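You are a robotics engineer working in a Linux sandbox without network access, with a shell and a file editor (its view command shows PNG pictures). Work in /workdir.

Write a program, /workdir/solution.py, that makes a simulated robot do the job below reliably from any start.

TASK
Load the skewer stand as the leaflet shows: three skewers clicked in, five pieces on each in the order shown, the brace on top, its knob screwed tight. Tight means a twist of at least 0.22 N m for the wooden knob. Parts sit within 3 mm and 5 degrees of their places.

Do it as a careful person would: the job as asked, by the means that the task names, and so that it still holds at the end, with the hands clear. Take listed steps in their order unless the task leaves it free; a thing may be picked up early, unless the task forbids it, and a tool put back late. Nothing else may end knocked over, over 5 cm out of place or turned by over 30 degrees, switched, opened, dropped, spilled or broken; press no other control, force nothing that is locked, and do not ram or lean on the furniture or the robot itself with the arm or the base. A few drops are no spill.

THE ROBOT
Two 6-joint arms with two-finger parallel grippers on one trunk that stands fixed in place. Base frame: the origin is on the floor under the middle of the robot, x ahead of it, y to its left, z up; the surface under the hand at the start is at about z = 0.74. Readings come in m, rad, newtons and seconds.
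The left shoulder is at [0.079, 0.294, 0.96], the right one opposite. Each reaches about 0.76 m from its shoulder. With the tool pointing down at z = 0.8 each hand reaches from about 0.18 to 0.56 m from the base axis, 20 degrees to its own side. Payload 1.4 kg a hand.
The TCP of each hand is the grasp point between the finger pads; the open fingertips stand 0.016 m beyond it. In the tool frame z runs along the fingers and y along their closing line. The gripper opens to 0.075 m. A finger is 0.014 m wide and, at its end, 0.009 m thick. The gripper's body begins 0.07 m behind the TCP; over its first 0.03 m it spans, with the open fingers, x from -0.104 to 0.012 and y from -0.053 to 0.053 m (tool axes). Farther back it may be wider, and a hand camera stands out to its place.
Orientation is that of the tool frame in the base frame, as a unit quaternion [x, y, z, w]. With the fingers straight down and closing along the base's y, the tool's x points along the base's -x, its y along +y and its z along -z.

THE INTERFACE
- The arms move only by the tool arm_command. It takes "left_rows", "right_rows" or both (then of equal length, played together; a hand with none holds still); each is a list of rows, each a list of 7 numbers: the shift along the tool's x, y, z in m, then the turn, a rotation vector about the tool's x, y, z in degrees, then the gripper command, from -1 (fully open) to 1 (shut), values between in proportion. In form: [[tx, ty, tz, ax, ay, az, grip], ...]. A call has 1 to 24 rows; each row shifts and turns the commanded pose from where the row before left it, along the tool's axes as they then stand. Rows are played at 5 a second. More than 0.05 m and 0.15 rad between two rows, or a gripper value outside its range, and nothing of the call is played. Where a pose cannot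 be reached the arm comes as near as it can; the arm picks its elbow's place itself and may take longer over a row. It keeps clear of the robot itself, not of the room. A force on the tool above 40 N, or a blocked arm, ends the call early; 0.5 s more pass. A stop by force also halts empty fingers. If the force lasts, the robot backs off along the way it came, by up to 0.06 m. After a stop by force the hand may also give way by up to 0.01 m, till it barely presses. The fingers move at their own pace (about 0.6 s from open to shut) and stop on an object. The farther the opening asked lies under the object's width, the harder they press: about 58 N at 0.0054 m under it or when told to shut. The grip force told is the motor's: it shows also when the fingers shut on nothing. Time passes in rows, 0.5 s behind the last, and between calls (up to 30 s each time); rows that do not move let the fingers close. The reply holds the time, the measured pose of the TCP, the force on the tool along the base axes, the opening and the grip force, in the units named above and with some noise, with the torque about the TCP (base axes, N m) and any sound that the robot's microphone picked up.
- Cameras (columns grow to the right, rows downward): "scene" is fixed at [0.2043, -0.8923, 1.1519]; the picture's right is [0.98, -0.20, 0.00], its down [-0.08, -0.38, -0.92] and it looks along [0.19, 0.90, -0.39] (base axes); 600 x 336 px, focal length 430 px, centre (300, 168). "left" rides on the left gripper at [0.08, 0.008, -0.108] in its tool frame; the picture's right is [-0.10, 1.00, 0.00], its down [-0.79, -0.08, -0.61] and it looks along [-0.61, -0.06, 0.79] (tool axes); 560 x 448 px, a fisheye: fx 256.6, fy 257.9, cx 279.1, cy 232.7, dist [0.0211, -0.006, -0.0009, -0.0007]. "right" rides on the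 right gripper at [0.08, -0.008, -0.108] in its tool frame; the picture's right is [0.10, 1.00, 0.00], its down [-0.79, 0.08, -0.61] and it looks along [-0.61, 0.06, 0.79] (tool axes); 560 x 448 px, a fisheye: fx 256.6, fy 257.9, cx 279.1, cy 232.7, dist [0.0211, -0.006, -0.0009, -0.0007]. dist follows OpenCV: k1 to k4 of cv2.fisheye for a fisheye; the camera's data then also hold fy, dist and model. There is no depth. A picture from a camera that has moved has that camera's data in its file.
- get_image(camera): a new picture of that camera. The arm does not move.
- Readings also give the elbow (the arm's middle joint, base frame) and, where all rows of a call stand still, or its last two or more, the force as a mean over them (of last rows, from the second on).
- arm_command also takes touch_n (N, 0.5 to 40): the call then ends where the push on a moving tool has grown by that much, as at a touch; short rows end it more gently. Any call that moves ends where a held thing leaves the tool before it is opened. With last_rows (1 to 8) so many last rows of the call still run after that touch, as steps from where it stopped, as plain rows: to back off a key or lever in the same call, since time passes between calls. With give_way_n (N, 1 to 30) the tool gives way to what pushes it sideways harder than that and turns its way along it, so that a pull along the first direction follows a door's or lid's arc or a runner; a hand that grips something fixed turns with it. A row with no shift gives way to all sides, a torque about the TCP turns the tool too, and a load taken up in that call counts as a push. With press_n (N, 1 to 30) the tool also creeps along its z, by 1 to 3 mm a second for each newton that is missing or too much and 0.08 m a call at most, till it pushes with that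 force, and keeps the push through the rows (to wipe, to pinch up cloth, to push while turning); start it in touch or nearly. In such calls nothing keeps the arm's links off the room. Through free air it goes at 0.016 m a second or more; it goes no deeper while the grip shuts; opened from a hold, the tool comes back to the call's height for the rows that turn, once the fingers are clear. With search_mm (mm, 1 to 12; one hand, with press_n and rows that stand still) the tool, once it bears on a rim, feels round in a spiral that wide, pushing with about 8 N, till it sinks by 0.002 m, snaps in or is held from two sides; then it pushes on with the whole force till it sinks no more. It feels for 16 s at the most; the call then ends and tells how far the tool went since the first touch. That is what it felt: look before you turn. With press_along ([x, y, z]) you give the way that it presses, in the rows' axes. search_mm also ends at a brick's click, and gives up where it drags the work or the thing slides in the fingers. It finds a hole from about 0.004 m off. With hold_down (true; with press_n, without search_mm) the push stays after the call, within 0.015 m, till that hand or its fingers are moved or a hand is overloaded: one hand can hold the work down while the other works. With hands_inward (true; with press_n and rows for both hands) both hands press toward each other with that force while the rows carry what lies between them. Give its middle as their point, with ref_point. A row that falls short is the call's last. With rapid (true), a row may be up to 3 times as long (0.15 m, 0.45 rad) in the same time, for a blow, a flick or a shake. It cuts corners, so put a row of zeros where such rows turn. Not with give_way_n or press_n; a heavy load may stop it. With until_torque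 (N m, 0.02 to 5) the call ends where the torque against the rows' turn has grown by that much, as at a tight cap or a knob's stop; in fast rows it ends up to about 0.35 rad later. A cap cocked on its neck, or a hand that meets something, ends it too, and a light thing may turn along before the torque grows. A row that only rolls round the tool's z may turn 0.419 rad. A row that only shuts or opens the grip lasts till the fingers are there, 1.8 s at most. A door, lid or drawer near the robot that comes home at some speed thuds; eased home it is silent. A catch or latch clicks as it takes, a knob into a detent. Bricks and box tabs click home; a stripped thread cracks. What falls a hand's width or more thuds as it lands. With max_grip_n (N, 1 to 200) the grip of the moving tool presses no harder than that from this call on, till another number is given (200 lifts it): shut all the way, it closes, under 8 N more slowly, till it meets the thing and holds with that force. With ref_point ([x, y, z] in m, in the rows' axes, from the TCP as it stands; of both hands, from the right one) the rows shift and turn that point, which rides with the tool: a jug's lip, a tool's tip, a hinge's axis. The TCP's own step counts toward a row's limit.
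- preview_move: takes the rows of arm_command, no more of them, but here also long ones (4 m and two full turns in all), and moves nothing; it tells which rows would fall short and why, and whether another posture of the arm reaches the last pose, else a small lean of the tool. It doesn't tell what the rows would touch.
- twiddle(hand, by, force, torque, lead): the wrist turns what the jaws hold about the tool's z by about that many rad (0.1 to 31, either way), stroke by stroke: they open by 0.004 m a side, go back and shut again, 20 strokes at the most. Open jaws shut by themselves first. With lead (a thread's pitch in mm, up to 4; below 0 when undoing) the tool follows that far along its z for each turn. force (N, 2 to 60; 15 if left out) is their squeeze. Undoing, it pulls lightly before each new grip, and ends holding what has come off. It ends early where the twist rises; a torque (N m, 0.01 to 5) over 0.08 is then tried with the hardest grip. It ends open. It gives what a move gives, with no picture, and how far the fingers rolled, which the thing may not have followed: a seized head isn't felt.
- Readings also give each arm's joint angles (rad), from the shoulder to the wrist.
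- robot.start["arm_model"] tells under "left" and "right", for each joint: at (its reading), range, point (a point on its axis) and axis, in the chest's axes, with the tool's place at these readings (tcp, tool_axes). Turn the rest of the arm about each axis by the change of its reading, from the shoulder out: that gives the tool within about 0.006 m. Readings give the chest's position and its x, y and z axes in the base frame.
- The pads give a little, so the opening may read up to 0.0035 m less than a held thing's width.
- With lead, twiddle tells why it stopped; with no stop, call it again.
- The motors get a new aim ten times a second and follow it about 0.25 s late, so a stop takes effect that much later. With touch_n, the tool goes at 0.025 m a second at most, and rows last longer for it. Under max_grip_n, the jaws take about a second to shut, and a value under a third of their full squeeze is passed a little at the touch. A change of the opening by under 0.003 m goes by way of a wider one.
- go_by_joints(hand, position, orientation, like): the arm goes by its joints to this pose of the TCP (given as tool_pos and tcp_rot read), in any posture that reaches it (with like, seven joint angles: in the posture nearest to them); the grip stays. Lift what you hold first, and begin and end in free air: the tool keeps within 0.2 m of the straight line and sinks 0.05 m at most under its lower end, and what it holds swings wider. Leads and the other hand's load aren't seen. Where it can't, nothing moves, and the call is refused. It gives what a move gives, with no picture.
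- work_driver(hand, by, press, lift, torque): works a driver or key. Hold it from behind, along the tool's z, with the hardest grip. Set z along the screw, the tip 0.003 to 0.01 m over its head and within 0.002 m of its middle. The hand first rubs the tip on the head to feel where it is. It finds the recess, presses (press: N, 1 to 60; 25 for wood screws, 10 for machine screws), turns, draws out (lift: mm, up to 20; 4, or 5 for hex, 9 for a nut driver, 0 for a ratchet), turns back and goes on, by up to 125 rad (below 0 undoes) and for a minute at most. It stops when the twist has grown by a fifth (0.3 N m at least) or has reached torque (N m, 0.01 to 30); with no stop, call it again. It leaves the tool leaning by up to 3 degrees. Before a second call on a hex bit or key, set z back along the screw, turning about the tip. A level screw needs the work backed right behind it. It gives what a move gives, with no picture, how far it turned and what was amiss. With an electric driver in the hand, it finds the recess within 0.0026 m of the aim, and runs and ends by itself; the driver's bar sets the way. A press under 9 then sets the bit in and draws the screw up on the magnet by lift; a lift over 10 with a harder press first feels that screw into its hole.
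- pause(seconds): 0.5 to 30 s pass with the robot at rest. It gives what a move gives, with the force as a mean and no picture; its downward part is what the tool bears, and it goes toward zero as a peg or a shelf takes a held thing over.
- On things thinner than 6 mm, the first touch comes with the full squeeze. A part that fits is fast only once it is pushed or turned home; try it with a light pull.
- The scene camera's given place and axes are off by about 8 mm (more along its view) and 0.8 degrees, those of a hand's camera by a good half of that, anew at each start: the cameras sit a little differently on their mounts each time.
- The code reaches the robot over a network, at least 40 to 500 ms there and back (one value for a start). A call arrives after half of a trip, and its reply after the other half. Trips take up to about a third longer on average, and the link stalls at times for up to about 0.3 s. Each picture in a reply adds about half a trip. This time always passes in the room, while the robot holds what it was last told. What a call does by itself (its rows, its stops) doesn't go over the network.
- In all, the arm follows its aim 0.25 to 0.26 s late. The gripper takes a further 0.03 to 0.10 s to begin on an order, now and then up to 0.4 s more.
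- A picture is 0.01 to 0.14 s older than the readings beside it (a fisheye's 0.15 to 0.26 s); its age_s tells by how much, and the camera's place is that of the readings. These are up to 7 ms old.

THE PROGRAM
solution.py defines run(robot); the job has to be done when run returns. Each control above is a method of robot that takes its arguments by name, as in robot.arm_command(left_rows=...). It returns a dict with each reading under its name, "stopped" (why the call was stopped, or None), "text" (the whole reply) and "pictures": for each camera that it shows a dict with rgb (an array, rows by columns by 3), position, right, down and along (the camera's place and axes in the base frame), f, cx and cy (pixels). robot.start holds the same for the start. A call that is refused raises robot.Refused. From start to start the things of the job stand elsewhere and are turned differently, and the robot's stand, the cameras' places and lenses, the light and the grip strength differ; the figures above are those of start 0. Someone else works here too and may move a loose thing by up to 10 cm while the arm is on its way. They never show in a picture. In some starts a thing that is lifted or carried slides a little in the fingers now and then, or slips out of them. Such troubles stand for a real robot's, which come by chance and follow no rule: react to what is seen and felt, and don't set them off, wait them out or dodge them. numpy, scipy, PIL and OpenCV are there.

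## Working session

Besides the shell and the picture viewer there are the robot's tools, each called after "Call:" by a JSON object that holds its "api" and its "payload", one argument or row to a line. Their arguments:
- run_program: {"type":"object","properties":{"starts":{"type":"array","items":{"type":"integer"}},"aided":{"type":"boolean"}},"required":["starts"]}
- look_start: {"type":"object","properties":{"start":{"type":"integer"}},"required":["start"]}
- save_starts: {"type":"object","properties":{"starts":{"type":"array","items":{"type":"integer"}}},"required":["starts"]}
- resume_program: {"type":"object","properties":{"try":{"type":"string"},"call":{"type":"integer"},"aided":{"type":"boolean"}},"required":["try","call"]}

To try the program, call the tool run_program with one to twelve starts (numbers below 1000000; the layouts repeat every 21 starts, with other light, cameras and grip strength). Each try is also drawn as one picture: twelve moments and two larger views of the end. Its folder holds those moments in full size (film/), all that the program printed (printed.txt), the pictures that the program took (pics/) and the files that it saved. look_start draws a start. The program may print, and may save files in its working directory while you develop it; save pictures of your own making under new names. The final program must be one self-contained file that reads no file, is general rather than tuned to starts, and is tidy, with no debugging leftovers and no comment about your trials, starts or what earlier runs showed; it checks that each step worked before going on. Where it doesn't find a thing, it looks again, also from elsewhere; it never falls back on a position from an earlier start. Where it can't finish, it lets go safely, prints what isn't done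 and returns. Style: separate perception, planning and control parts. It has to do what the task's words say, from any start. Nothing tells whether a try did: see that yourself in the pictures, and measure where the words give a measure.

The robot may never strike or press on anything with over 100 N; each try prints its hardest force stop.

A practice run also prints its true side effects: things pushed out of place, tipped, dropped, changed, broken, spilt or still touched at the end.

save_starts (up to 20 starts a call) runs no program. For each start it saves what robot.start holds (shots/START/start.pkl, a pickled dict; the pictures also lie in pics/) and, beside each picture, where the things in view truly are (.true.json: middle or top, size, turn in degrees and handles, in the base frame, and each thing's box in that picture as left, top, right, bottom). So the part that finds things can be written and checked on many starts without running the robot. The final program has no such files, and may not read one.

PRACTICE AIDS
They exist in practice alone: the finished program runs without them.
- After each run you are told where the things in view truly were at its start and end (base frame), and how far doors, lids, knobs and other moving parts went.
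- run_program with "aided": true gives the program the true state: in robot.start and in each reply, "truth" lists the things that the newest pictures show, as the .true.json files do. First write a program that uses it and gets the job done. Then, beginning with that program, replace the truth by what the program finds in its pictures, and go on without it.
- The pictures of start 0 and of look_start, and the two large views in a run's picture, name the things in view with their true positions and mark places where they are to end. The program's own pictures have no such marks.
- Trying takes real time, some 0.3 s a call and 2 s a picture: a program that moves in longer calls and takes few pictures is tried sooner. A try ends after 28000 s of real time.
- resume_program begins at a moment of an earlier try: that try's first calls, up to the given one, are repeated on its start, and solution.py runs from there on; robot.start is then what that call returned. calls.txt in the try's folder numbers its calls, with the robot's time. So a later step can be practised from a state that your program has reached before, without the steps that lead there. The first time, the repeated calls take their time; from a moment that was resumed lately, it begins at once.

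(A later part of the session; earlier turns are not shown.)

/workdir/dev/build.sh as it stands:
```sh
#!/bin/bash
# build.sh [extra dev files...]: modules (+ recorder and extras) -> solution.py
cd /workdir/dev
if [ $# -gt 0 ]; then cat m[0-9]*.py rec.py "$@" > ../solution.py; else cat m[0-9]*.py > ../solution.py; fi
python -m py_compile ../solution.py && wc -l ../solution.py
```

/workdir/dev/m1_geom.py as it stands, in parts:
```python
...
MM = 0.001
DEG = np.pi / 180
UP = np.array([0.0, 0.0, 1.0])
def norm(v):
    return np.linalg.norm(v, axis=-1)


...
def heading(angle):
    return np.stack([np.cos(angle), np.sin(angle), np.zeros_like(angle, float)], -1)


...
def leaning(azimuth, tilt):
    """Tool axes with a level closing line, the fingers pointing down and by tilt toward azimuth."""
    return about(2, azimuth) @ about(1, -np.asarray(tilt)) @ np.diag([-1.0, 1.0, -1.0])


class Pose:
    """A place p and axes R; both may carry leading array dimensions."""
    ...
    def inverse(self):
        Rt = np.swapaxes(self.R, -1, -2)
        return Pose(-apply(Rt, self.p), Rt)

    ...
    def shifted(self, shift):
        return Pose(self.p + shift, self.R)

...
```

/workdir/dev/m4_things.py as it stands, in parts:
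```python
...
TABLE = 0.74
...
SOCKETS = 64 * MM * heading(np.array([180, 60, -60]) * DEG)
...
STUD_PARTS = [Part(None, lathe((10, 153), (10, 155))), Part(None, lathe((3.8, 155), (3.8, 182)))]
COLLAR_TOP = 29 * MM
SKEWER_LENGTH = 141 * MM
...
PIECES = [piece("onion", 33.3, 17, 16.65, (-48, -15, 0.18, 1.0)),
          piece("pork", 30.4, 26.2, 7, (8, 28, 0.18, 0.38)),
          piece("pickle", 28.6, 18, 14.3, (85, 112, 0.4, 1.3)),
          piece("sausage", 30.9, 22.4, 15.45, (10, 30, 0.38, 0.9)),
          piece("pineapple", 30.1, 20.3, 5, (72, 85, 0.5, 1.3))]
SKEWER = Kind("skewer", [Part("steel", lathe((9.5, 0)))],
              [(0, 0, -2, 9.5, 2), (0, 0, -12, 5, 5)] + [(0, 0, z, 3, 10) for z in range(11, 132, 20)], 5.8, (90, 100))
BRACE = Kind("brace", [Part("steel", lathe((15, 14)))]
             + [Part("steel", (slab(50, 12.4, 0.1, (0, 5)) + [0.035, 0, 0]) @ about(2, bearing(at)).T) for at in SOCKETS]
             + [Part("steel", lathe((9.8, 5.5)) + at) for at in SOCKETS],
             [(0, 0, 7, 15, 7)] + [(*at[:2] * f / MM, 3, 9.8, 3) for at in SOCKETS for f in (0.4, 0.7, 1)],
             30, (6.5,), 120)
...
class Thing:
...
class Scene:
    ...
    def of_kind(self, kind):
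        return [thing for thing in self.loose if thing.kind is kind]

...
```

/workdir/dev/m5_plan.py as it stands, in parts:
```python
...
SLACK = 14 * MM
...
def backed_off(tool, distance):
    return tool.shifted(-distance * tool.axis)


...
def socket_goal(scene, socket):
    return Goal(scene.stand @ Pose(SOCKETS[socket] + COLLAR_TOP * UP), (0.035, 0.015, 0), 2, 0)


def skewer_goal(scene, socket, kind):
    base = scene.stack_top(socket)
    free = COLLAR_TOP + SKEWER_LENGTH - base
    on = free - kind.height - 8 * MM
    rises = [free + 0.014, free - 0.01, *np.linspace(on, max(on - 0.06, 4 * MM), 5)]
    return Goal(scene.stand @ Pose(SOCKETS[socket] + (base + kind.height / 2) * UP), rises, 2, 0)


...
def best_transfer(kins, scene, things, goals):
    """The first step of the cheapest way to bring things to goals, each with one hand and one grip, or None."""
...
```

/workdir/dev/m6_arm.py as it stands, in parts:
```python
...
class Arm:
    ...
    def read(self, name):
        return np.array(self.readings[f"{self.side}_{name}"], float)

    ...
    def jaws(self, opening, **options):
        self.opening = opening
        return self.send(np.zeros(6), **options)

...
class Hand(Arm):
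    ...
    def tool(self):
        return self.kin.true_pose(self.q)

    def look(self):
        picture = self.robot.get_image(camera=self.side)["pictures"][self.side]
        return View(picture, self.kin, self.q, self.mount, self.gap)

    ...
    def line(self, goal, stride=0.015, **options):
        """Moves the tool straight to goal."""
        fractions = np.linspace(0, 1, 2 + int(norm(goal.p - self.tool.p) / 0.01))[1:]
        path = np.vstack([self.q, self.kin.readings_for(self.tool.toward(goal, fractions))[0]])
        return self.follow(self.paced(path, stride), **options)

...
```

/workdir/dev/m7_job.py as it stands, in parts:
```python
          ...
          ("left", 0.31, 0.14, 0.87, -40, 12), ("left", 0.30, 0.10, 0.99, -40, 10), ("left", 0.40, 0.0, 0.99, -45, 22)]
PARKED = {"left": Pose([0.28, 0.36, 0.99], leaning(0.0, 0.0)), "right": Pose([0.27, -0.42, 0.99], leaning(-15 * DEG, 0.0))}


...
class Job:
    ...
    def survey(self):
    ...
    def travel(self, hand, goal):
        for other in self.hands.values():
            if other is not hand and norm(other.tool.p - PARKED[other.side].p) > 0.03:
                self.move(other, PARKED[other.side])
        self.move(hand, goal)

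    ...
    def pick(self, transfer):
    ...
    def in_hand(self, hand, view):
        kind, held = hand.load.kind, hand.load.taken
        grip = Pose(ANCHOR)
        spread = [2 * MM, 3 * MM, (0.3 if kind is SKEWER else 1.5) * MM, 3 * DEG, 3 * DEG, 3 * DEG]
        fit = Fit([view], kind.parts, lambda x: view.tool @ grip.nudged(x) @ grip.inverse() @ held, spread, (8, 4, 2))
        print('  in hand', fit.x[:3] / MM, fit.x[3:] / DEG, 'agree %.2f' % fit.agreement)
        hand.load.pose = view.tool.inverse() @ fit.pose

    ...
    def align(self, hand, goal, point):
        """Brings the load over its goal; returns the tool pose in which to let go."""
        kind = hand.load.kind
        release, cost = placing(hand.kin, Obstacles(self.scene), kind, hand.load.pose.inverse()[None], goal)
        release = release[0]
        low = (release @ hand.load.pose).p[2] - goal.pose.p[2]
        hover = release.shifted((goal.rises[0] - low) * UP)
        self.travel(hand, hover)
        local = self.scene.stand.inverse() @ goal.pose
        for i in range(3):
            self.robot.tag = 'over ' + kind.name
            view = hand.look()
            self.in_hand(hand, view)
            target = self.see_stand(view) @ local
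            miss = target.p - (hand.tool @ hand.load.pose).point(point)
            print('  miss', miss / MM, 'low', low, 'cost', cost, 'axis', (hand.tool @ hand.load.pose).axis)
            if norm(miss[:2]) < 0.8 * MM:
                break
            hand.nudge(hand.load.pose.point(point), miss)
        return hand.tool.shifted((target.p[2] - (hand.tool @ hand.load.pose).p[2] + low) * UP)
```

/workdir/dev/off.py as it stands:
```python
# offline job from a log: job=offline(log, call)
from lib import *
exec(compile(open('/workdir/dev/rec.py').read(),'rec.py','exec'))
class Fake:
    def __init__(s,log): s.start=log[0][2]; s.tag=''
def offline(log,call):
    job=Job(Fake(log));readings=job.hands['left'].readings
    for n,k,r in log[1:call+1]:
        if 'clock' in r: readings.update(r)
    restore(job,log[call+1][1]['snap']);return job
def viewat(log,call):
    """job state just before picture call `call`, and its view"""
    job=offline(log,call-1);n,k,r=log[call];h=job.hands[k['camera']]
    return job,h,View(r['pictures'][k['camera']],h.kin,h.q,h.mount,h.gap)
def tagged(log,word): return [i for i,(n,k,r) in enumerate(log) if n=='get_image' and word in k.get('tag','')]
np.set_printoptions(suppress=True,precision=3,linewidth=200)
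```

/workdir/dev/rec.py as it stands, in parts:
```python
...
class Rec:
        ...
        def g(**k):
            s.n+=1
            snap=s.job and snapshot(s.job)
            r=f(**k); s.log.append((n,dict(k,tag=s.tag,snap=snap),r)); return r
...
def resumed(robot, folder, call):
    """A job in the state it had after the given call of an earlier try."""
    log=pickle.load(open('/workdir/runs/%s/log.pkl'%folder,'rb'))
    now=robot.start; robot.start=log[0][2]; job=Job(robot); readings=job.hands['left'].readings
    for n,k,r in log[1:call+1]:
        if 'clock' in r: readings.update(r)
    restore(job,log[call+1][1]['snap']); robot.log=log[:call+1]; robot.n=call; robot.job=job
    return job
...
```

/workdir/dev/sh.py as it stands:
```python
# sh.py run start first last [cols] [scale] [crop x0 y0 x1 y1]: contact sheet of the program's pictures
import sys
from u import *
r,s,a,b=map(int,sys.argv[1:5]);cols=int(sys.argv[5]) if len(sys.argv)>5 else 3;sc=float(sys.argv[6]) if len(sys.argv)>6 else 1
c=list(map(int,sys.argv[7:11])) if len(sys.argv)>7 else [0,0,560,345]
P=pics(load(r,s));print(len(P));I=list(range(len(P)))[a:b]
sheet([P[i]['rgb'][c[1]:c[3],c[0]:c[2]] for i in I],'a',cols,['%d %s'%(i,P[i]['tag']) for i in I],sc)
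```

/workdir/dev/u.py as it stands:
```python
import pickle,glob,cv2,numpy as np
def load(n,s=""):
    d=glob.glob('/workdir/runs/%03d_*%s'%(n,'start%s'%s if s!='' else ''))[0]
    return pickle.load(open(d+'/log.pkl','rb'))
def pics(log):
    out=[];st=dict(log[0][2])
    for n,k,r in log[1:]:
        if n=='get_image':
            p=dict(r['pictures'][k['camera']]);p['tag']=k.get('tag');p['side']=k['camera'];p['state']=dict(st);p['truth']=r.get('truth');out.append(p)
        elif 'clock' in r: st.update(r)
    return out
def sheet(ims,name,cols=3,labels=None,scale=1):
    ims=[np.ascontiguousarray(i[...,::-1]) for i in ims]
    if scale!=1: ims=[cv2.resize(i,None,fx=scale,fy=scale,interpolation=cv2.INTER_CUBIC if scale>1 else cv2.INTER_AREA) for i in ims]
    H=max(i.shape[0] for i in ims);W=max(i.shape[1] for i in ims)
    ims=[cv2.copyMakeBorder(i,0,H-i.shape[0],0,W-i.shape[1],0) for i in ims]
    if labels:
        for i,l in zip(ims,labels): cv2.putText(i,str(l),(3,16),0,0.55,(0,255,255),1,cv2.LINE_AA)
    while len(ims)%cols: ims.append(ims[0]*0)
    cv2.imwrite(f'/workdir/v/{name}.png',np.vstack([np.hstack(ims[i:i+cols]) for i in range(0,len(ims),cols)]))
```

```bash
cd /workdir/dev; cut -c1-150 ../runs/011_start0/printed.txt | head -175 | tail -170; python - <<'EOF'
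from u import *
P=pics(load(11,0));print([(i,p['tag']) for i,p in enumerate(P)])
EOF
```

```text
0.04049985952418102 2 [ 0.16 -0.06 -0.98]
hover skewer right x [-2.91  0.3   0.27] [-0.01 -0.04  0.16] agree 0.78
None err [-0.24  0.45  3.42]
gap 0.0048 57.6 None
None force [ 0.4 -0.4 -1. ]
  in hand [ 0.22 -0.25 -0.03] [ 0.05 -0.38  0.11] agree 0.54
  stand [-0.33  1.46  2.43] [-0.17  0.15 -0.05] agree 0.83
  miss [  0.56   2.23 -17.87] low 0.0 cost [0.] axis [-0. -0.  1.]
  in hand [ 0.21 -0.28 -0.03] [ 0.03 -0.4   0.11] agree 0.54
  stand [-1.17  0.86  1.97] [-0.25  0.23 -0.16] agree 0.84
  miss [  0.45  -1.32 -17.83] low 0.0 cost [0.] axis [-0.   -0.01  1.  ]
  in hand [ 0.2  -0.26 -0.03] [ 0.03 -0.37  0.11] agree 0.54
  stand [-0.82  0.3   1.87] [-0.29  0.17 -0.18] agree 0.83
  miss [  0.71  -1.76 -17.85] low 0.0 cost [0.] axis [-0.   -0.01  1.  ]
release z 139.26137498036096
    ['clock: 59.4', 'heard: snap', 'stopped in row 6 (right hand): the force on the tool changed'] z 137.4 F [ 1.3  1.3 -0.5] gap 4.8 call 40
    ['clock: 60.9', 'heard: pop'] z 140.7 F [-0.2 -0.5 -1.3] gap 4.8 call 41
    ['clock: 62.7'] z 140.9 F [-1.4 -0.1 -0.8] gap 19.6 call 43
0.0405327563716955 1 [ 0.16 -0.06 -0.98]
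hover skewer right x [-3.44 -1.22  0.41] [-0.04 -0.06  0.1 ] agree 0.85
None err [ 2.23 -0.37  2.7 ]
gap 0.0046 57.3 None
None force [ 1.1  1.2 -1. ]
  in hand [ 0.1  -0.07 -0.03] [-0.36 -0.56  0.18] agree 0.53
  stand [-0.04  1.38  2.23] [-0.11 -0.12 -0.3 ] agree 0.71
  miss [  2.47  -0.17 -13.03] low 0.0 cost [0.] axis [ 0.01 -0.01  1.  ]
  in hand [ 0.11 -0.07 -0.03] [-0.43 -0.58  0.16] agree 0.55
  stand [-0.17  0.47  1.76] [-0.18 -0.17 -0.46] agree 0.72
  miss [  1.73  -1.29 -13.02] low 0.0 cost [0.] axis [ 0.   -0.01  1.  ]
  in hand [ 0.1  -0.   -0.03] [-0.4  -0.6   0.14] agree 0.54
  stand [-0.1   0.5   1.76] [-0.38 -0.08 -0.05] agree 0.73
  miss [  0.36   0.49 -13.24] low 0.0 cost [0.] axis [-0. -0.  1.]
release z 139.15996074778204
    ['clock: 88.5', 'heard: snap'] z 138.1 F [ 1.6  0.8 11.7] gap 4.6 call 59
    ['clock: 90.0'] z 139.3 F [ 0.6  0.5 -1.6] gap 4.6 call 60
    ['clock: 91.8'] z 139.7 F [ 0.6 -0.4 -0.1] gap 19.8 call 62
0.04835954034282488 0 [ 0.17 -0.01 -0.98]
hover skewer right x [-3.03 -1.87  0.57] [-0.   -0.07  0.03] agree 0.79
None err [-0.53  0.57  1.14]
gap 0.0047 58.2 None
None force [ 0.3  0.1 -1.5]
  in hand [-0.13  0.22 -0.  ] [-0.18 -0.1   0.12] agree 0.31
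  stand [0.22 3.22 1.62] [ 0.28  0.01 -0.31] agree 0.75
  miss [  0.37   3.83 -19.59] low -1.1102230246251565e-16 cost [0.01] axis [ 0.   -0.01  1.  ]
  in hand [-0.14  0.16 -0.  ] [-0.17 -0.29  0.04] agree 0.25
  stand [0.13 3.27 1.57] [ 0.2  -0.02  0.  ] agree 0.77
  miss [  0.61  -0.19 -19.66] low -1.1102230246251565e-16 cost [0.01] axis [ 0.   -0.02  1.  ]
release z 136.81504563991365
    ['clock: 118.8', 'heard: snap', 'stopped in row 6 (right hand): the force on the tool changed'] z 136.4 F [ 0.6  0.3 -0.7] gap 4.7 call 76
    ['clock: 120.3', 'heard: pop'] z 140.3 F [-0.5 -0.3 -1.9] gap 4.7 call 77
    ['clock: 122.3'] z 140.3 F [-0.4 -0.4 -0.1] gap 19.4 call 79
1.3087410121530185 1 [ 0.27 -0.19 -0.95]
hover onion left x [-2.01  1.73  3.19] [0.17 0.   0.02] agree 0.70
None err [-0.6  -1.37 -1.97]
gap 0.0348 9.9 None
None force [ 0.9  0.8 -1.3]
  in hand [ 0.71 -1.09  0.15] [-1.4   7.25  1.04] agree 0.76
  stand [-3.62 -4.01  2.56] [-0.16  0.19 -0.57] agree 0.68
  miss [  -1.33   -7.3  -141.66] low 0.05600000000000005 cost [0.93] axis [-0.06 -0.12  0.99]
  in hand [ 0.61 -0.92  0.43] [-2.    6.73  1.63] agree 0.73
  stand [-3.05 -3.69  2.68] [-0.05  0.22 -0.28] agree 0.65
  miss [  -0.47    0.04 -143.03] low 0.05600000000000005 cost [0.93] axis [-0.06 -0.07  1.  ]
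release z 106.47555101682038
    ['clock: 150.0'] z 197.1 F [ 2.1 -0.6  3.4] gap 34.2 call 94
    ['clock: 151.9', 'stopped in row 2 (left hand): the force on the tool changed '] z 198.6 F [-0.7  1.1 -0.8] gap 34.2 call 96
    ['clock: 153.7', 'heard: thud'] z 198.6 F [-2.2  1.  -1.3] gap 47.0 call 98
1.314449554990031 2 [ 0.15  0.27 -0.95]
hover onion right x [-3.33 -1.24  5.89] [ 0.21 -0.14 -1.25] agree 0.74
None err [1.05 0.47 2.36]
gap 0.0348 11.5 None
None force [-2.  -1.  -0.9]
  in hand [ 0.68 -1.84 -1.15] [-0.82  0.08  0.59] agree 0.88
  stand [ 0.02 -1.65  1.34] [ 0.21  0.31 -0.18] agree 0.66
  miss [   0.81    3.48 -145.64] low 0.07100000000000006 cost [1.1] axis [ 0.02 -0.01  1.  ]
  in hand [ 0.72 -1.75 -1.2 ] [-0.19  0.01  0.29] agree 0.86
  stand [-0.78 -0.83  1.5 ] [ 0.32  0.29 -0.08] agree 0.67
  miss [  -0.05    1.66 -145.77] low 0.07100000000000006 cost [1.1] axis [ 0.01 -0.02  1.  ]
  in hand [ 0.56 -1.74 -0.87] [-0.02 -0.09  0.79] agree 0.83
  stand [-0.9  -0.48  1.73] [0.24 0.38 0.02] agree 0.70
  miss [  -0.79    0.11 -145.43] low 0.07100000000000006 cost [1.1] axis [ 0.01 -0.03  1.  ]
release z 121.65071835980945
    ['clock: 183.8'] z 191.7 F [-1.8  0.6 -0.1] gap 34.5 call 117
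    ['clock: 188.4'] z 123.2 F [ 0.7 -0.6  0.5] gap 34.5 call 119
    ['clock: 190.3'] z 122.8 F [0.3 0.5 0.6] gap 47.4 call 121
1.408071990759831 0 [ 0.17 -0.39 -0.91]
hover onion left x [-3.84  3.68  5.  ] [-0.44 -0.2  -0.42] agree 0.60
None err [ 1.97 -0.33 -0.99]
gap 0.0346 10.9 None
None force [ 0.   0.  -2.2]
  in hand [ 0.71 -1.09 -0.96] [ 1.52 -2.32 -0.88] agree 0.85
  stand [ 1.74 -5.11  4.57] [-0.5  -0.28  0.05] agree 0.65
  miss [   5.66   -5.65 -141.41] low 0.05600000000000005 cost [1.02] axis [-0.05  0.01  1.  ]
  in hand [ 1.15 -1.02 -1.52] [ 1.87 -1.51 -0.85] agree 0.82
  stand [ 2.44 -4.75  4.13] [-0.39 -0.24 -0.22] agree 0.66
  miss [   4.25   -2.86 -142.01] low 0.05600000000000005 cost [1.02] axis [-0.05  0.02  1.  ]
  in hand [ 1.23 -1.07 -1.58] [ 1.32 -1.7  -0.92] agree 0.89
  stand [ 3.28 -5.25  5.24] [-0.49 -0.34 -0.44] agree 0.66
  miss [   1.      3.68 -142.81] low 0.05600000000000005 cost [1.02] axis [-0.07  0.03  1.  ]
release z 107.75010077385627
    ['clock: 220.7', 'heard: snap', 'stopped in row 2 (left hand): the force on the tool changed '] z 201.1 F [-0.1  0.9 -0.4] gap 34.6 call 140
    ['clock: 222.7', 'stopped in row 2 (left hand): the force on the tool changed '] z 202.3 F [-0.2  2.1 -0.6] gap 34.6 call 142
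    ['clock: 224.4', 'heard: thud'] z 204.1 F [-0.2  1.5 -0.7] gap 47.2 call 144
1.0490332758723349 1 [ 0.49  0.2  -0.85]
hover pork left x [-0.35  3.68  2.37] [-0.01 -0.25 -2.22] agree 0.84
None err [ 1.41 -0.97  0.92]
gap 0.03 14.8 None
None force [ 0.2 -0.3 -1. ]
  in hand [-0.98 -2.12  2.7 ] [0.2  0.5  1.96] agree 0.70
  stand [-3.29 -3.96  2.59] [-0.1   0.08  0.69] agree 0.56
  miss [  -1.01   -2.53 -123.9 ] low 0.02980000000000005 cost [0.58] axis [-0.03 -0.    1.  ]
  in hand [-0.47 -1.97  2.18] [-1.15  1.91 -0.17] agree 0.68
  stand [-3.67 -3.33  2.25] [-0.02  0.18 -0.  ] agree 0.55
  miss [  -0.11    0.47 -124.85] low 0.02980000000000005 cost [0.58] axis [-0.02 -0.01  1.  ]
release z 101.7248821635237
    ['clock: 250.4'] z 197.2 F [ 1.2 -1.6  0. ] gap 30.0 call 159
    ['clock: 256.2'] z 101.2 F [ 0.4 -0.2 -0.1] gap 30.0 call 161
    ['clock: 257.9'] z 101.2 F [-0.4 -0.2  1.4] gap 43.8 call 163
1.1075606673139085 0 [ 0.08  0.3  -0.95]
hover pork left x [0.43 5.   1.82] [-0.03 -0.28 -0.12] agree 0.79
None err [ 0.93  0.21 -0.4 ]
gap 0.0298 15.2 None
None force [-0.1 -0.6 -1.2]
  in hand [ 0.69 -0.79  0.59] [-0.88  0.02 -2.08] agree 0.83
  stand [-2.21 -4.45  3.47] [-0.01  0.39  0.07] agree 0.63
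  miss [  -0.23   -4.94 -124.1 ] low 0.02980000000000005 cost [0.77] axis [-0.01  0.    1.  ]
  in hand [ 0.67 -1.19  0.6 ] [ 1.56 -0.57  1.94] agree 0.84
  stand [-2.66 -5.54  3.75] [-0.09  0.3   0.02] agree 0.60
  miss [  -1.32    1.5  -123.6 ] low 0.02980000000000005 cost [0.77] axis [0.01 0.04 1.  ]
  in hand [ 0.37 -1.3   1.29] [-0.35 -2.15  0.85] agree 0.82
  stand [-1.54 -4.46  3.83] [-0.04  0.32  0.05] agree 0.62
  miss [   0.34    1.94 -122.74] low 0.02980000000000005 cost [0.77] axis [-0.01  0.06  1.  ]
release z 109.79193353073013
    ['clock: 294.1'] z 201.6 F [ 0.6 -0.4  0.3] gap 29.8 call 183
    ['clock: 300.2', 'stopped in row 9 (left hand): the force on the tool changed '] z 112.7 F [ 0.2 -0.1  0.6] gap 29.8 call 185
    ['clock: 301.8'] z 112.7 F [0.  0.2 0.8] gap 43.8 call 187
1.311498488084907 2 [ 0.62  0.01 -0.79]
hover pork right x [-2.04 -0.92  0.19] [ 0.02 -0.09 -0.08] agree 0.84
None err [-0.8   2.45  3.65]
gap 0.03 14.8 None
None force [-0.5  0.9 -1.8]
  in hand [-2.09  5.13  2.26] [ 1.24  0.01 -0.2 ] agree 0.66
  stand [-0.19  1.29  2.1 ] [ 0.08  0.09 -0.07] agree 0.45
  miss [   7.46   -2.87 -123.19] low 0.02980000000000005 cost [0.55] axis [-0.01  0.02  1.  ]
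  in hand [-2.25  5.18  2.35] [ 0.06 -0.6  -0.13] agree 0.70
  stand [-0.77  1.11  1.34] [-0.01  0.21 -0.09] agree 0.44
  miss [   2.46    0.03 -122.8 ] low 0.02980000000000005 cost [0.55] axis [-0.02  0.02  1.  ]
  in hand [-2.52  5.44  3.05] [ 1.03 -1.58  0.01] agree 0.73
  stand [-0.19  1.51  1.15] [-0.05  0.06  0.07] agree 0.46
  miss [   0.86    0.39 -122.82] low 0.02980000000000005 cost [0.55] axis [-0.04  0.01  1.  ]
release z 106.68229620534453
    ['clock: 334.8'] z 204.0 F [-0.4  1.2  1. ] gap 30.1 call 206
    ['clock: 340.4'] z 107.8 F [ 0.3 -0.1  0.1] gap 30.1 call 208
    ['clock: 342.2'] z 107.0 F [0.7 0.3 0. ] gap 43.8 call 210
[(0, ''), (1, ''), (2, ''), (3, ''), (4, ''), (5, ''), (6, ''), (7, ''), (8, ''), (9, ''), (10, ''), (11, ''), (12, 'hover skewer'), (13, 'at skewer'), (14, 'lifted skewer'), (15, 'over skewer'), (16, 'over skewer'), (17, 'over skewer'), (18, 'down'), (19, 'down'), (20, 'hover skewer'), (21, 'at skewer'), (22, 'lifted skewer'), (23, 'over skewer'), (24, 'over skewer'), (25, 'over skewer'), (26, 'down'), (27, 'down'), (28, 'hover skewer'), (29, 'at skewer'), (30, 'lifted skewer'), (31, 'over skewer'), (32, 'over skewer'), (33, 'down'), (34, 'down'), (35, 'hover onion'), (36, 'at onion'), (37, 'lifted onion'), (38, 'over onion'), (39, 'over onion'), (40, 'down'), (41, 'down'), (42, 'down'), (43, 'down'), (44, 'hover onion'), (45, 'at onion'), (46, 'lifted onion'), (47, 'over onion'), (48, 'over onion'), (49, 'over onion'), (50, 'down'), (51, 'down'), (52, 'down'), (53, 'down'), (54, 'hover onion'), (55, 'at onion'), (56, 'lifted onion'), (57, 'over onion'), (58, 'over onion'), (59, 'over onion'), (60, 'down'), (61, 'down'), (62, 'down'), (63, 'down'), (64, 'hover pork'), (65, 'at pork'), (66, 'lifted pork'), (67, 'over pork'), (68, 'over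 pork'), (69, 'down'), (70, 'down'), (71, 'down'), (72, 'down'), (73, 'hover pork'), (74, 'at pork'), (75, 'lifted pork'), (76, 'over pork'), (77, 'over pork'), (78, 'over pork'), (79, 'down'), (80, 'down'), (81, 'down'), (82, 'down'), (83, 'hover pork'), (84, 'at pork'), (85, 'lifted pork'), (86, 'over pork'), (87, 'over pork'), (88, 'over pork'), (89, 'down'), (90, 'down'), (91, 'down'), (92, 'down')]
```

```bash
cd /workdir/dev; python - <<'EOF'
from u import *
P=pics(load(11,0));I=[35,36,39,40,41,42,44,49,50,51,52,53,59,60,61,62,63,68]
sheet([P[i]['rgb'][40:340,150:410] for i in I],'a',6,['%d %s'%(i,P[i]['tag']) for i in I],1.2)
EOF
```

```text
(no output)
```

View /workdir/v/a.png

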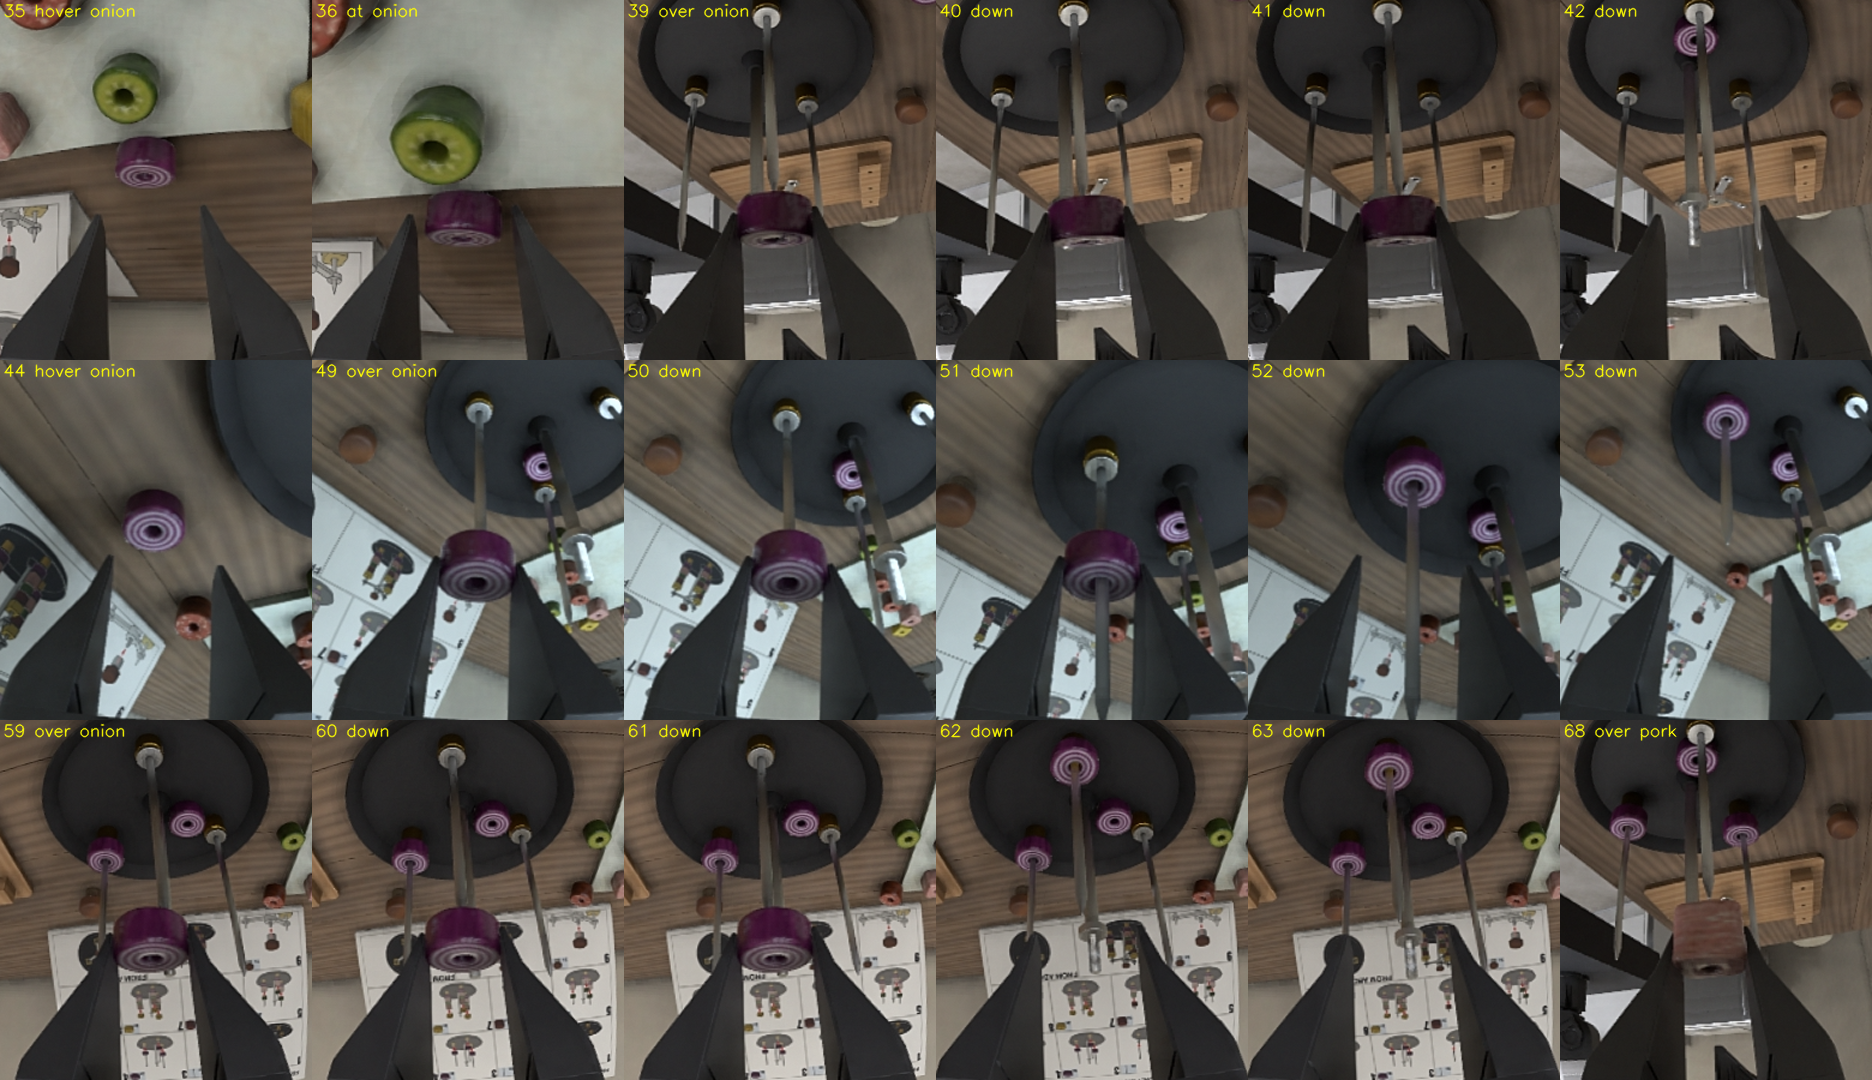

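```bash
cd /workdir/dev
python - <<'EOF'
import json,glob
seen={}
for f in glob.glob('/workdir/shots/*/pics/*.true.json'):
    for t in json.load(open(f))['things']: seen.setdefault(t['name'],set()).add(tuple(t['size']))
for k,v in seen.items(): print(k,sorted(v)[:8])
s=open('m7_job.py').read()
s=s.replace('''PARKED = {"left": Pose([0.28, 0.36, 0.99], leaning(0.0, 0.0)), "right": Pose([0.27, -0.42, 0.99], leaning(-15 * DEG, 0.0))}
''','''

def lookout(scene, side):
    """Where an idle hand waits, with its camera on the stand."""
    toward = np.array(-72.0 if side == "left" else 72.0) * DEG
    return Pose(scene.stand.p - 0.29 * heading(toward) + 0.27 * UP, leaning(toward, 28 * DEG))
''').replace("PARKED[other.side]","lookout(self.scene, other.side)")
s=s.replace('''            self.in_hand(hand, view)
''','''            self.robot.tag = 'watch ' + kind.name
            if kind is not SKEWER: [h for h in self.hands.values() if h is not hand][0].look()
            self.in_hand(hand, view)
''').replace('''            print('  miss', miss / MM''','''            T = self.robot.log[-1][2].get('truth')
            if T and kind in PIECES + [BRACE]:
                st = np.array([t['centre'] for t in T if 'stand' in t['name']][0])
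                want = st + self.scene.stand.R @ local.p
                got = min((np.array(t['centre']) for t in T if kind.name in t['name']), key=lambda c: norm(c - hand.tool.p))
                print('  seen miss', miss / MM)
                if kind in PIECES: miss = want - got
            print('  miss', miss / MM''').replace("norm(miss[:2]) < 0.8 * MM","norm(miss[:2]) < 1.3 * MM")
open('m7_job.py','w').write(s)
s=open('m4_things.py').read()
s=s.replace("COLLAR_TOP = 29 * MM","COLLAR_TOP = 30.5 * MM")
open('m4_things.py','w').write(s)
EOF
cat > e6.py <<'EOF'
def say(hand,r):
    print('   ', r if not isinstance(r,dict) else [l[:60] for l in r['text'].split('\n') if not l.startswith(('left_','right_','chest','left j','right j'))], 'z %.1f'%((hand.tool.p[2]-TABLE)/MM),'F',hand.read('contact_force'),'gap %.1f'%(hand.gap/MM),'call',hand.robot.n)
def main(robot):
    job=Job(robot);robot.job=job
    job.survey();S=job.scene;print('survey done',robot.n,[(t.kind.name,t.pose.p.round(3).tolist()) for t in S.loose])
    for k in PIECES:
        for t in S.of_kind(k)[3:]: S.loose.remove(t)
    goals={i:socket_goal(S,i) for i in range(3)}
    while goals:
        tr=best_transfer({'right':job.kins['right']},S,S.of_kind(SKEWER),goals);print(tr.cost,tr.goal,tr.grasp.axis)
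        hand=job.pick(tr)
        rel=job.align(hand,goals.pop(tr.goal),np.array([0,0,-0.015]))
        print('release z',(rel.p[2]-TABLE)/MM)
        robot.tag='down'
        r=hand.line(rel.shifted(-0.015*UP),touch_n=15);say(hand,hand.readings);hand.look()
        r=hand.jaws(0.02);say(hand,r);hand.load=None
        S.fitted.append(Thing(SKEWER,Pose(SOCKETS[tr.goal]+COLLAR_TOP*UP)))
        hand.line(backed_off(hand.tool,0.04));robot.tag='done skewer';hand.look()
    for kind in PIECES:
      goals={i:skewer_goal(S,i,kind) for i in range(3)}
      while goals and S.of_kind(kind):
        tr=best_transfer(job.kins,S,S.of_kind(kind),goals)
        if tr is None: break
        print(tr.cost,tr.goal,tr.grasp.axis)
        hand=job.pick(tr);g=goals.pop(tr.goal)
        rel=job.align(hand,g,np.array([0,0,-kind.height/2]));top=hand.tool
        print('release z',(rel.p[2]-TABLE)/MM)
        robot.tag='down'
        r=hand.line(rel,touch_n=8);say(hand,hand.readings);hand.look()
        r=hand.jaws(kind.width+SLACK);say(hand,r);hand.load=None
        S.fitted.append(Thing(kind,S.stand.inverse()@g.pose))
        hand.line(top);robot.tag='done '+kind.name;hand.look()
    print('pieces done',robot.n)
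EOF
./build.sh e6.py
```

```text
skewer stand [(0.216, 0.211, 0.182)]
three-armed brace [(0.131, 0.116, 0.014)]
red onion piece [(0.035, 0.035, 0.018)]
pork cube [(0.03, 0.03, 0.027)]
pickle chunk [(0.029, 0.029, 0.019)]
smoked sausage chunk [(0.031, 0.031, 0.023)]
pineapple chunk [(0.03, 0.03, 0.02)]
1427 ../solution.py
```

Call:
{"api": "run_program", "payload": {
  "starts": [0,7],
  "aided": true
}}

```text
start 0: the program crashed; ended at 589 s after 336 calls; force stops 0; side effects: pineapple chunk is still touched; picture: runs/012_start0/film.png
truly, at the start (base frame, m): skewer stand middle [0.365, -0.12, 0.831], turned -90.0 degrees; three-armed brace middle [0.282, -0.38, 0.773], turned -94.0 degrees; red onion piece middle [0.273, 0.31, 0.749], turned -139.0 degrees; red onion piece middle [0.554, 0.164, 0.754], turned 95.0 degrees; red onion piece middle [0.523, -0.075, 0.749], turned 141.0 degrees; pork cube middle [0.387, 0.277, 0.753], turned -17.0 degrees; pork cube middle [0.504, 0.086, 0.763], turned -90.0 degrees; pork cube middle [0.433, 0.21, 0.763], turned -72.0 degrees; pickle chunk middle [0.332, 0.233, 0.759], turned 105.0 degrees; pickle chunk middle [0.421, 0.028, 0.749], turned 18.0 degrees; pickle chunk middle [0.501, 0.169, 0.759], turned -7.0 degrees; smoked sausage chunk middle [0.532, 0.03, 0.756], turned -173.0 degrees; smoked sausage chunk middle [0.436, 0.083, 0.761], turned 81.0 degrees; smoked sausage chunk middle [0.444, 0.149, 0.761], turned -100.0 degrees; pineapple chunk middle [0.213, 0.287, 0.75], turned 79.0 degrees; pineapple chunk middle [0.469, 0.277, 0.75], turned -141.0 degrees
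truly, at the end (base frame, m): skewer stand middle [0.365, -0.12, 0.831], turned -90.0 degrees; three-armed brace middle [0.282, -0.38, 0.773], turned -94.0 degrees; red onion piece middle [0.301, -0.12, 0.779], turned -88.0 degrees; red onion piece middle [0.397, -0.064, 0.779], turned 67.0 degrees; red onion piece middle [0.397, -0.175, 0.779], turned 23.0 degrees; pork cube middle [0.398, -0.065, 0.802], turned -91.0 degrees; pork cube middle [0.396, -0.176, 0.802], turned -1.0 degrees; pork cube middle [0.301, -0.119, 0.802], turned -105.0 degrees; pickle chunk middle [0.3, -0.12, 0.825], turned 38.0 degrees; pickle chunk middle [0.396, -0.175, 0.825], turned -55.0 degrees; pickle chunk middle [0.396, -0.064, 0.825], turned -16.0 degrees; smoked sausage chunk middle [0.396, -0.176, 0.846], turned 112.0 degrees; smoked sausage chunk middle [0.397, -0.066, 0.846], turned 83.0 degrees; smoked sausage chunk middle [0.302, -0.12, 0.846], turned -153.0 degrees; pineapple chunk middle [0.213, 0.287, 0.75], turned 79.0 degrees; pineapple chunk middle [0.469, 0.277, 0.75], turned -141.0 degrees
 z 125.36342505442488
    ['clock: 562.8'] z 128.9 F [-0.5  0.7  0.1] gap 30.3 call 320
    ['clock: 564.6'] z 128.9 F [-0.9 -0.5  0. ] gap 44.7 call 322
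0.5778504642225077 1 [ 0.45 -0.37 -0.81]
hover pineapple left x [-0.13  4.27 -0.05] [ 0.01  0.1  -0.27] agree 0.91
None err [-0.9   1.31  2.78]
gap 0.0302 11.5 None
None force [-0.6 -0.6 -0.7]
  in hand [ 2.17 -1.14 -1.22] [ 0.52  3.59 -1.51] agree 0.91
  stand [-0.25 -1.01  1.34] [-0.19  0.21 -0.12] agree 0.52
  seen miss [  4.05  -5.27 -64.45]
  miss [ -72.35 -341.37  205.25] low 0.0040000000000000036 cost [0.06] axis [ 0.05 -0.02  1.  ]
Traceback (most recent call last):
  File "solution.py", line 1393, in run
    try: main(robot)
         ~~~~^^^^^^^
  File "solution.py", line 1420, in main
    rel=job.align(hand,g,np.array([0,0,-kind.height/2]));top=hand.tool
  File "solution.py", line 1334, in align
    hand.nudge(hand.load.pose.point(point), miss)
    ~~~~~~~~~~^^^^^^^^^^^^^^^^^^^^^^^^^^^^^^^^^^^
  File "solution.py", line 1208, in nudge
    return self.follow(np.array([self.q + np.r_[0, 0, 0, np.linalg.solve(slope, [*shift[:2], twist])]]))
           ~~~~~~~~~~~^^^^^^^^^^^^^^^^^^^^^^^^^^^^^^^^^^^^^^^^^^^^^^^^^^^^^^^^^^^^^^^^^^^^^^^^^^^^^^^^^^
  File "solution.py", line 1387, in _logged
    a=(self.q,self.lead.copy(),self.doubt.copy());r=_follow(self,goals,**o)
                                                    ~~~~~~~^^^^^^^^^^^^^^^^
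  File "solution.py", line 1156, in follow
    stopped = self.send(np.hstack([steps.p, turn_vector(steps.R)]), **options)["stopped"]
              ~~~~~~~~~^^^^^^^^^^^^^^^^^^^^^^^^^^^^^^^^^^^^^^^^^^^^^^^^^^^^^^^
  File "solution.py", line 1121, in send
    return self.call("arm_command", **{self.side + "_rows": rows}, **options)
           ~~~~~~~~~^^^^^^^^^^^^^^^^^^^^^^^^^^^^^^^^^^^^^^^^^^^^^^^^^^^^^^^^^
  File "solution.py", line 1113, in call
    reply = getattr(self.robot, control)(**arguments)
  File "solution.py", line 1372, in g
    r=f(**k); s.log.append((n,dict(k,tag=s.tag,snap=snap),r)); return r
Refused: row 1 steps farther than a row can; nothing moved

start 7: the program crashed; ended at 145 s after 93 calls; force stops 0; side effects: none; picture: runs/012_start7/film.png
truly, at the start (base frame, m): skewer stand middle [0.421, -0.121, 0.831], turned -90.0 degrees; three-armed brace middle [0.418, -0.525, 0.751], turned -10.0 degrees; red onion piece middle [0.247, 0.058, 0.749], turned 78.0 degrees; red onion piece middle [0.566, 0.167, 0.759], turned -105.0 degrees; red onion piece middle [0.535, 0.289, 0.749], turned -139.0 degrees; pork cube middle [0.473, 0.102, 0.763], turned -150.0 degrees; pork cube middle [0.573, 0.072, 0.763], turned -86.0 degrees; pork cube middle [0.504, 0.226, 0.763], turned -179.0 degrees; pickle chunk middle [0.516, 0.03, 0.754], turned 50.0 degrees; pickle chunk middle [0.245, 0.288, 0.749], turned 129.0 degrees; pickle chunk middle [0.344, 0.276, 0.749], turned 39.0 degrees; smoked sausage chunk middle [0.563, -0.159, 0.751], turned 86.0 degrees; smoked sausage chunk middle [0.301, 0.186, 0.761], turned 87.0 degrees; smoked sausage chunk middle [0.656, 0.13, 0.751], turned 11.0 degrees; pineapple chunk middle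 [0.451, 0.304, 0.75], turned -44.0 degrees; pineapple chunk middle [0.577, 0.003, 0.75], turned 44.0 degrees
truly, at the end (base frame, m): skewer stand middle [0.421, -0.121, 0.831], turned -90.0 degrees; three-armed brace middle [0.418, -0.524, 0.751], turned -10.0 degrees; red onion piece middle [0.247, 0.058, 0.749], turned 78.0 degrees; pork cube middle [0.473, 0.102, 0.763], turned -150.0 degrees; pork cube middle [0.573, 0.072, 0.763], turned -86.0 degrees; pork cube middle [0.504, 0.226, 0.763], turned -179.0 degrees; pickle chunk middle [0.516, 0.03, 0.754], turned 50.0 degrees; pickle chunk middle [0.245, 0.288, 0.749], turned 129.0 degrees; pickle chunk middle [0.344, 0.276, 0.749], turned 39.0 degrees; smoked sausage chunk middle [0.563, -0.159, 0.751], turned 86.0 degrees; smoked sausage chunk middle [0.301, 0.186, 0.761], turned 87.0 degrees; pineapple chunk middle [0.451, 0.304, 0.75], turned -44.0 degrees; pineapple chunk middle [0.577, 0.003, 0.75], turned 44.0 degrees; steel skewer middle [0.37, -0.08, 0.765], turned -84.0 degrees; steel skewer middle [0.453, -0.176, 0.833], turned -59.0 degrees; steel skewer middle [0.357, -0.122, 0.833], turned -44.0 degrees
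1  1.  ]
release z 141.8665532948802
    ['clock: 121.2', 'heard: snap'] z 140.7 F [-1.9 -0.7 12.1] gap 4.5 call 77
    ['clock: 122.6'] z 130.8 F [-0.5  0.3  0.5] gap 19.8 call 79
1.3338498897966993 0 [ 0.65  0.07 -0.76]
hover onion left x [1.47 3.59 0.24] [-0.08  0.41 -1.02] agree 0.81
None err [13.5  -7.3  15.25]
gap 0.0 10.2 None
None force [-0.8 -1.2 -1.3]
  in hand [0. 0. 0.] [0. 0. 0.] agree 0.00
  stand [-0.36 -3.81  2.31] [-0.07  0.14  0.01] agree 0.66
  seen miss [   3.45   -0.39 -146.34]
  miss [ 110.01 -179.81  121.  ] low 0.05600000000000005 cost [0.88] axis [-0.01  0.    1.  ]
Traceback (most recent call last):
  File "solution.py", line 1393, in run
    try: main(robot)
         ~~~~^^^^^^^
  File "solution.py", line 1420, in main
    rel=job.align(hand,g,np.array([0,0,-kind.height/2]));top=hand.tool
  File "solution.py", line 1334, in align
    hand.nudge(hand.load.pose.point(point), miss)
    ~~~~~~~~~~^^^^^^^^^^^^^^^^^^^^^^^^^^^^^^^^^^^
  File "solution.py", line 1208, in nudge
    return self.follow(np.array([self.q + np.r_[0, 0, 0, np.linalg.solve(slope, [*shift[:2], twist])]]))
           ~~~~~~~~~~~^^^^^^^^^^^^^^^^^^^^^^^^^^^^^^^^^^^^^^^^^^^^^^^^^^^^^^^^^^^^^^^^^^^^^^^^^^^^^^^^^^
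  File "solution.py", line 1387, in _logged
    a=(self.q,self.lead.copy(),self.doubt.copy());r=_follow(self,goals,**o)
                                                    ~~~~~~~^^^^^^^^^^^^^^^^
  File "solution.py", line 1156, in follow
    stopped = self.send(np.hstack([steps.p, turn_vector(steps.R)]), **options)["stopped"]
              ~~~~~~~~~^^^^^^^^^^^^^^^^^^^^^^^^^^^^^^^^^^^^^^^^^^^^^^^^^^^^^^^
  File "solution.py", line 1121, in send
    return self.call("arm_command", **{self.side + "_rows": rows}, **options)
           ~~~~~~~~~^^^^^^^^^^^^^^^^^^^^^^^^^^^^^^^^^^^^^^^^^^^^^^^^^^^^^^^^^
  File "solution.py", line 1113, in call
    reply = getattr(self.robot, control)(**arguments)
  File "solution.py", line 1372, in g
    r=f(**k); s.log.append((n,dict(k,tag=s.tag,snap=snap),r)); return r
Refused: row 1 steps farther than a row can; nothing moved
```

```bash
cd /workdir/dev; cut -c1-170 ../runs/012_start7/printed.txt | head -70; python sh.py 12 7 12 42 8 0.8 130 0 430 340
```

```text
survey done 24 [('skewer', [0.545, -0.322, 0.774]), ('skewer', [0.546, -0.378, 0.774]), ('skewer', [0.546, -0.432, 0.774]), ('brace', [0.441, -0.506, 0.743]), ('pickle', 
0.14737020067273413 1 [ 0.31  0.   -0.95]
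hover skewer right x [ 1.46 -0.22  0.57] [-0.   -0.08  0.31] agree 0.76
None err [2.3  1.32 0.38]
gap 0.0044 52.9 None
None force [-1.7  0.4 -1.1]
  in hand [ 0.02 -0.19 -0.03] [-0.21 -0.29  0.01] agree 0.46
  stand [0.38 2.08 1.18] [-0.19  0.04  0.14] agree 0.80
  miss [  7.97  -1.52 -13.  ] low 0.0 cost [0.] axis [ 0.01 -0.01  1.  ]
  in hand [-0.1  -0.21 -0.02] [-0.12 -0.23 -0.  ] agree 0.45
  stand [0.63 1.66 1.27] [-0.06 -0.03  0.37] agree 0.83
  miss [  1.52  -0.21 -13.15] low 0.0 cost [0.] axis [-0.01  0.    1.  ]
  in hand [-0.09 -0.15 -0.02] [-0.17 -0.17  0.  ] agree 0.45
  stand [1.6  1.34 1.67] [-0.11 -0.04  0.14] agree 0.83
  miss [  1.78  -0.25 -13.36] low 0.0 cost [0.] axis [-0.01  0.    1.  ]
release z 139.8388361252977
    ['clock: 74.7'] z 152.3 F [-1.1  0.3 13.1] gap 4.4 call 40
    ['clock: 76.1'] z 135.3 F [0.3 0.4 0.1] gap 19.5 call 42
0.2028835002557094 2 [ 0.3  -0.08 -0.95]
hover skewer right x [-1.49 -2.32  0.47] [-0.03 -0.06 -0.02] agree 0.78
None err [-0.26  0.89  0.82]
gap 0.0049 53.1 None
None force [-0.6  0.3 -2. ]
  in hand [ 0.17  0.28 -0.02] [-0.64  0.19  0.17] agree 0.49
  stand [0.64 0.68 1.36] [-0.43  0.2  -0.08] agree 0.83
  miss [  3.42  -4.63 -20.65] low 0.0 cost [0.] axis [ 0.   -0.02  1.  ]
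  in hand [ 0.16  0.2  -0.03] [-0.54  0.2   0.15] agree 0.48
  stand [-0.02 -0.    1.22] [-0.5   0.28  0.06] agree 0.84
  miss [  1.58   1.57 -20.7 ] low 0.0 cost [0.] axis [-0.  0.  1.]
  in hand [ 0.17  0.19 -0.02] [-0.55  0.31  0.12] agree 0.49
  stand [0.23 1.27 1.45] [-0.29  0.26 -0.2 ] agree 0.83
  miss [ -0.08   0.22 -20.88] low 0.0 cost [0.] axis [-0.   -0.01  1.  ]
release z 139.34465042276278
    ['clock: 97.3', 'heard: snap'] z 135.9 F [-0.3 -0.2  8. ] gap 4.8 call 58
    ['clock: 98.7'] z 128.4 F [0.7 0.2 0.3] gap 19.7 call 60
0.2502778013129053 0 [ 0.41 -0.11 -0.91]
hover skewer right x [-1.04 -1.49  0.63] [-0.02 -0.11 -0.3 ] agree 0.74
None err [-0.38  0.66  2.92]
gap 0.0045 53.1 None
None force [-0.2  0.1 -0.5]
  in hand [ 0.22 -0.41 -0.01] [-0.7  -0.25  0.3 ] agree 0.47
  stand [1.1 2.3 0.3] [-0.06  0.29 -0.13] agree 0.76
  miss [  6.72   0.08 -18.91] low 0.0 cost [0.] axis [ 0.01 -0.02  1.  ]
  in hand [-0.19 -0.24 -0.02] [-0.3   0.14  0.12] agree 0.49
  stand [ 0.83  1.95 -0.04] [-0.1   0.27 -0.33] agree 0.76
  miss [  4.15   2.55 -19.62] low 0.0 cost [0.] axis [ 0.01 -0.    1.  ]
  in hand [ 0.23 -0.48 -0.01] [-0.64 -0.12  0.3 ] agree 0.43
  stand [1.19 1.36 0.15] [-0.18  0.34 -0.38] agree 0.78
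  miss [ -1.48   0.87 -20.21] low 0.0 cost [0.] axis [-0.01 -0.01  1.  ]
release z 141.8665532948802
    ['clock: 121.2', 'heard: snap'] z 140.7 F [-1.9 -0.7 12.1] gap 4.5 call 77
    ['clock: 122.6'] z 130.8 F [-0.5  0.3  0.5] gap 19.8 call 79
1.3338498897966993 0 [ 0.65  0.07 -0.76]
hover onion left x [1.47 3.59 0.24] [-0.08  0.41 -1.02] agree 0.81
None err [13.5  -7.3  15.25]
gap 0.0 10.2 None
None force [-0.8 -1.2 -1.3]
  in hand [0. 0. 0.] [0. 0. 0.] agree 0.00
  stand [-0.36 -3.81  2.31] [-0.07  0.14  0.01] agree 0.66
  seen miss [   3.45   -0.39 -146.34]
  miss [ 110.01 -179.81  121.  ] low 0.05600000000000005 cost [0.88] axis [-0.01  0.    1.  ]
Traceback (most recent call last):
  File "solution.py", line 1393, in run
    try: main(robot)
         ~~~~^^^^^^^
  File "solution.py", line 1420, in main
41
```

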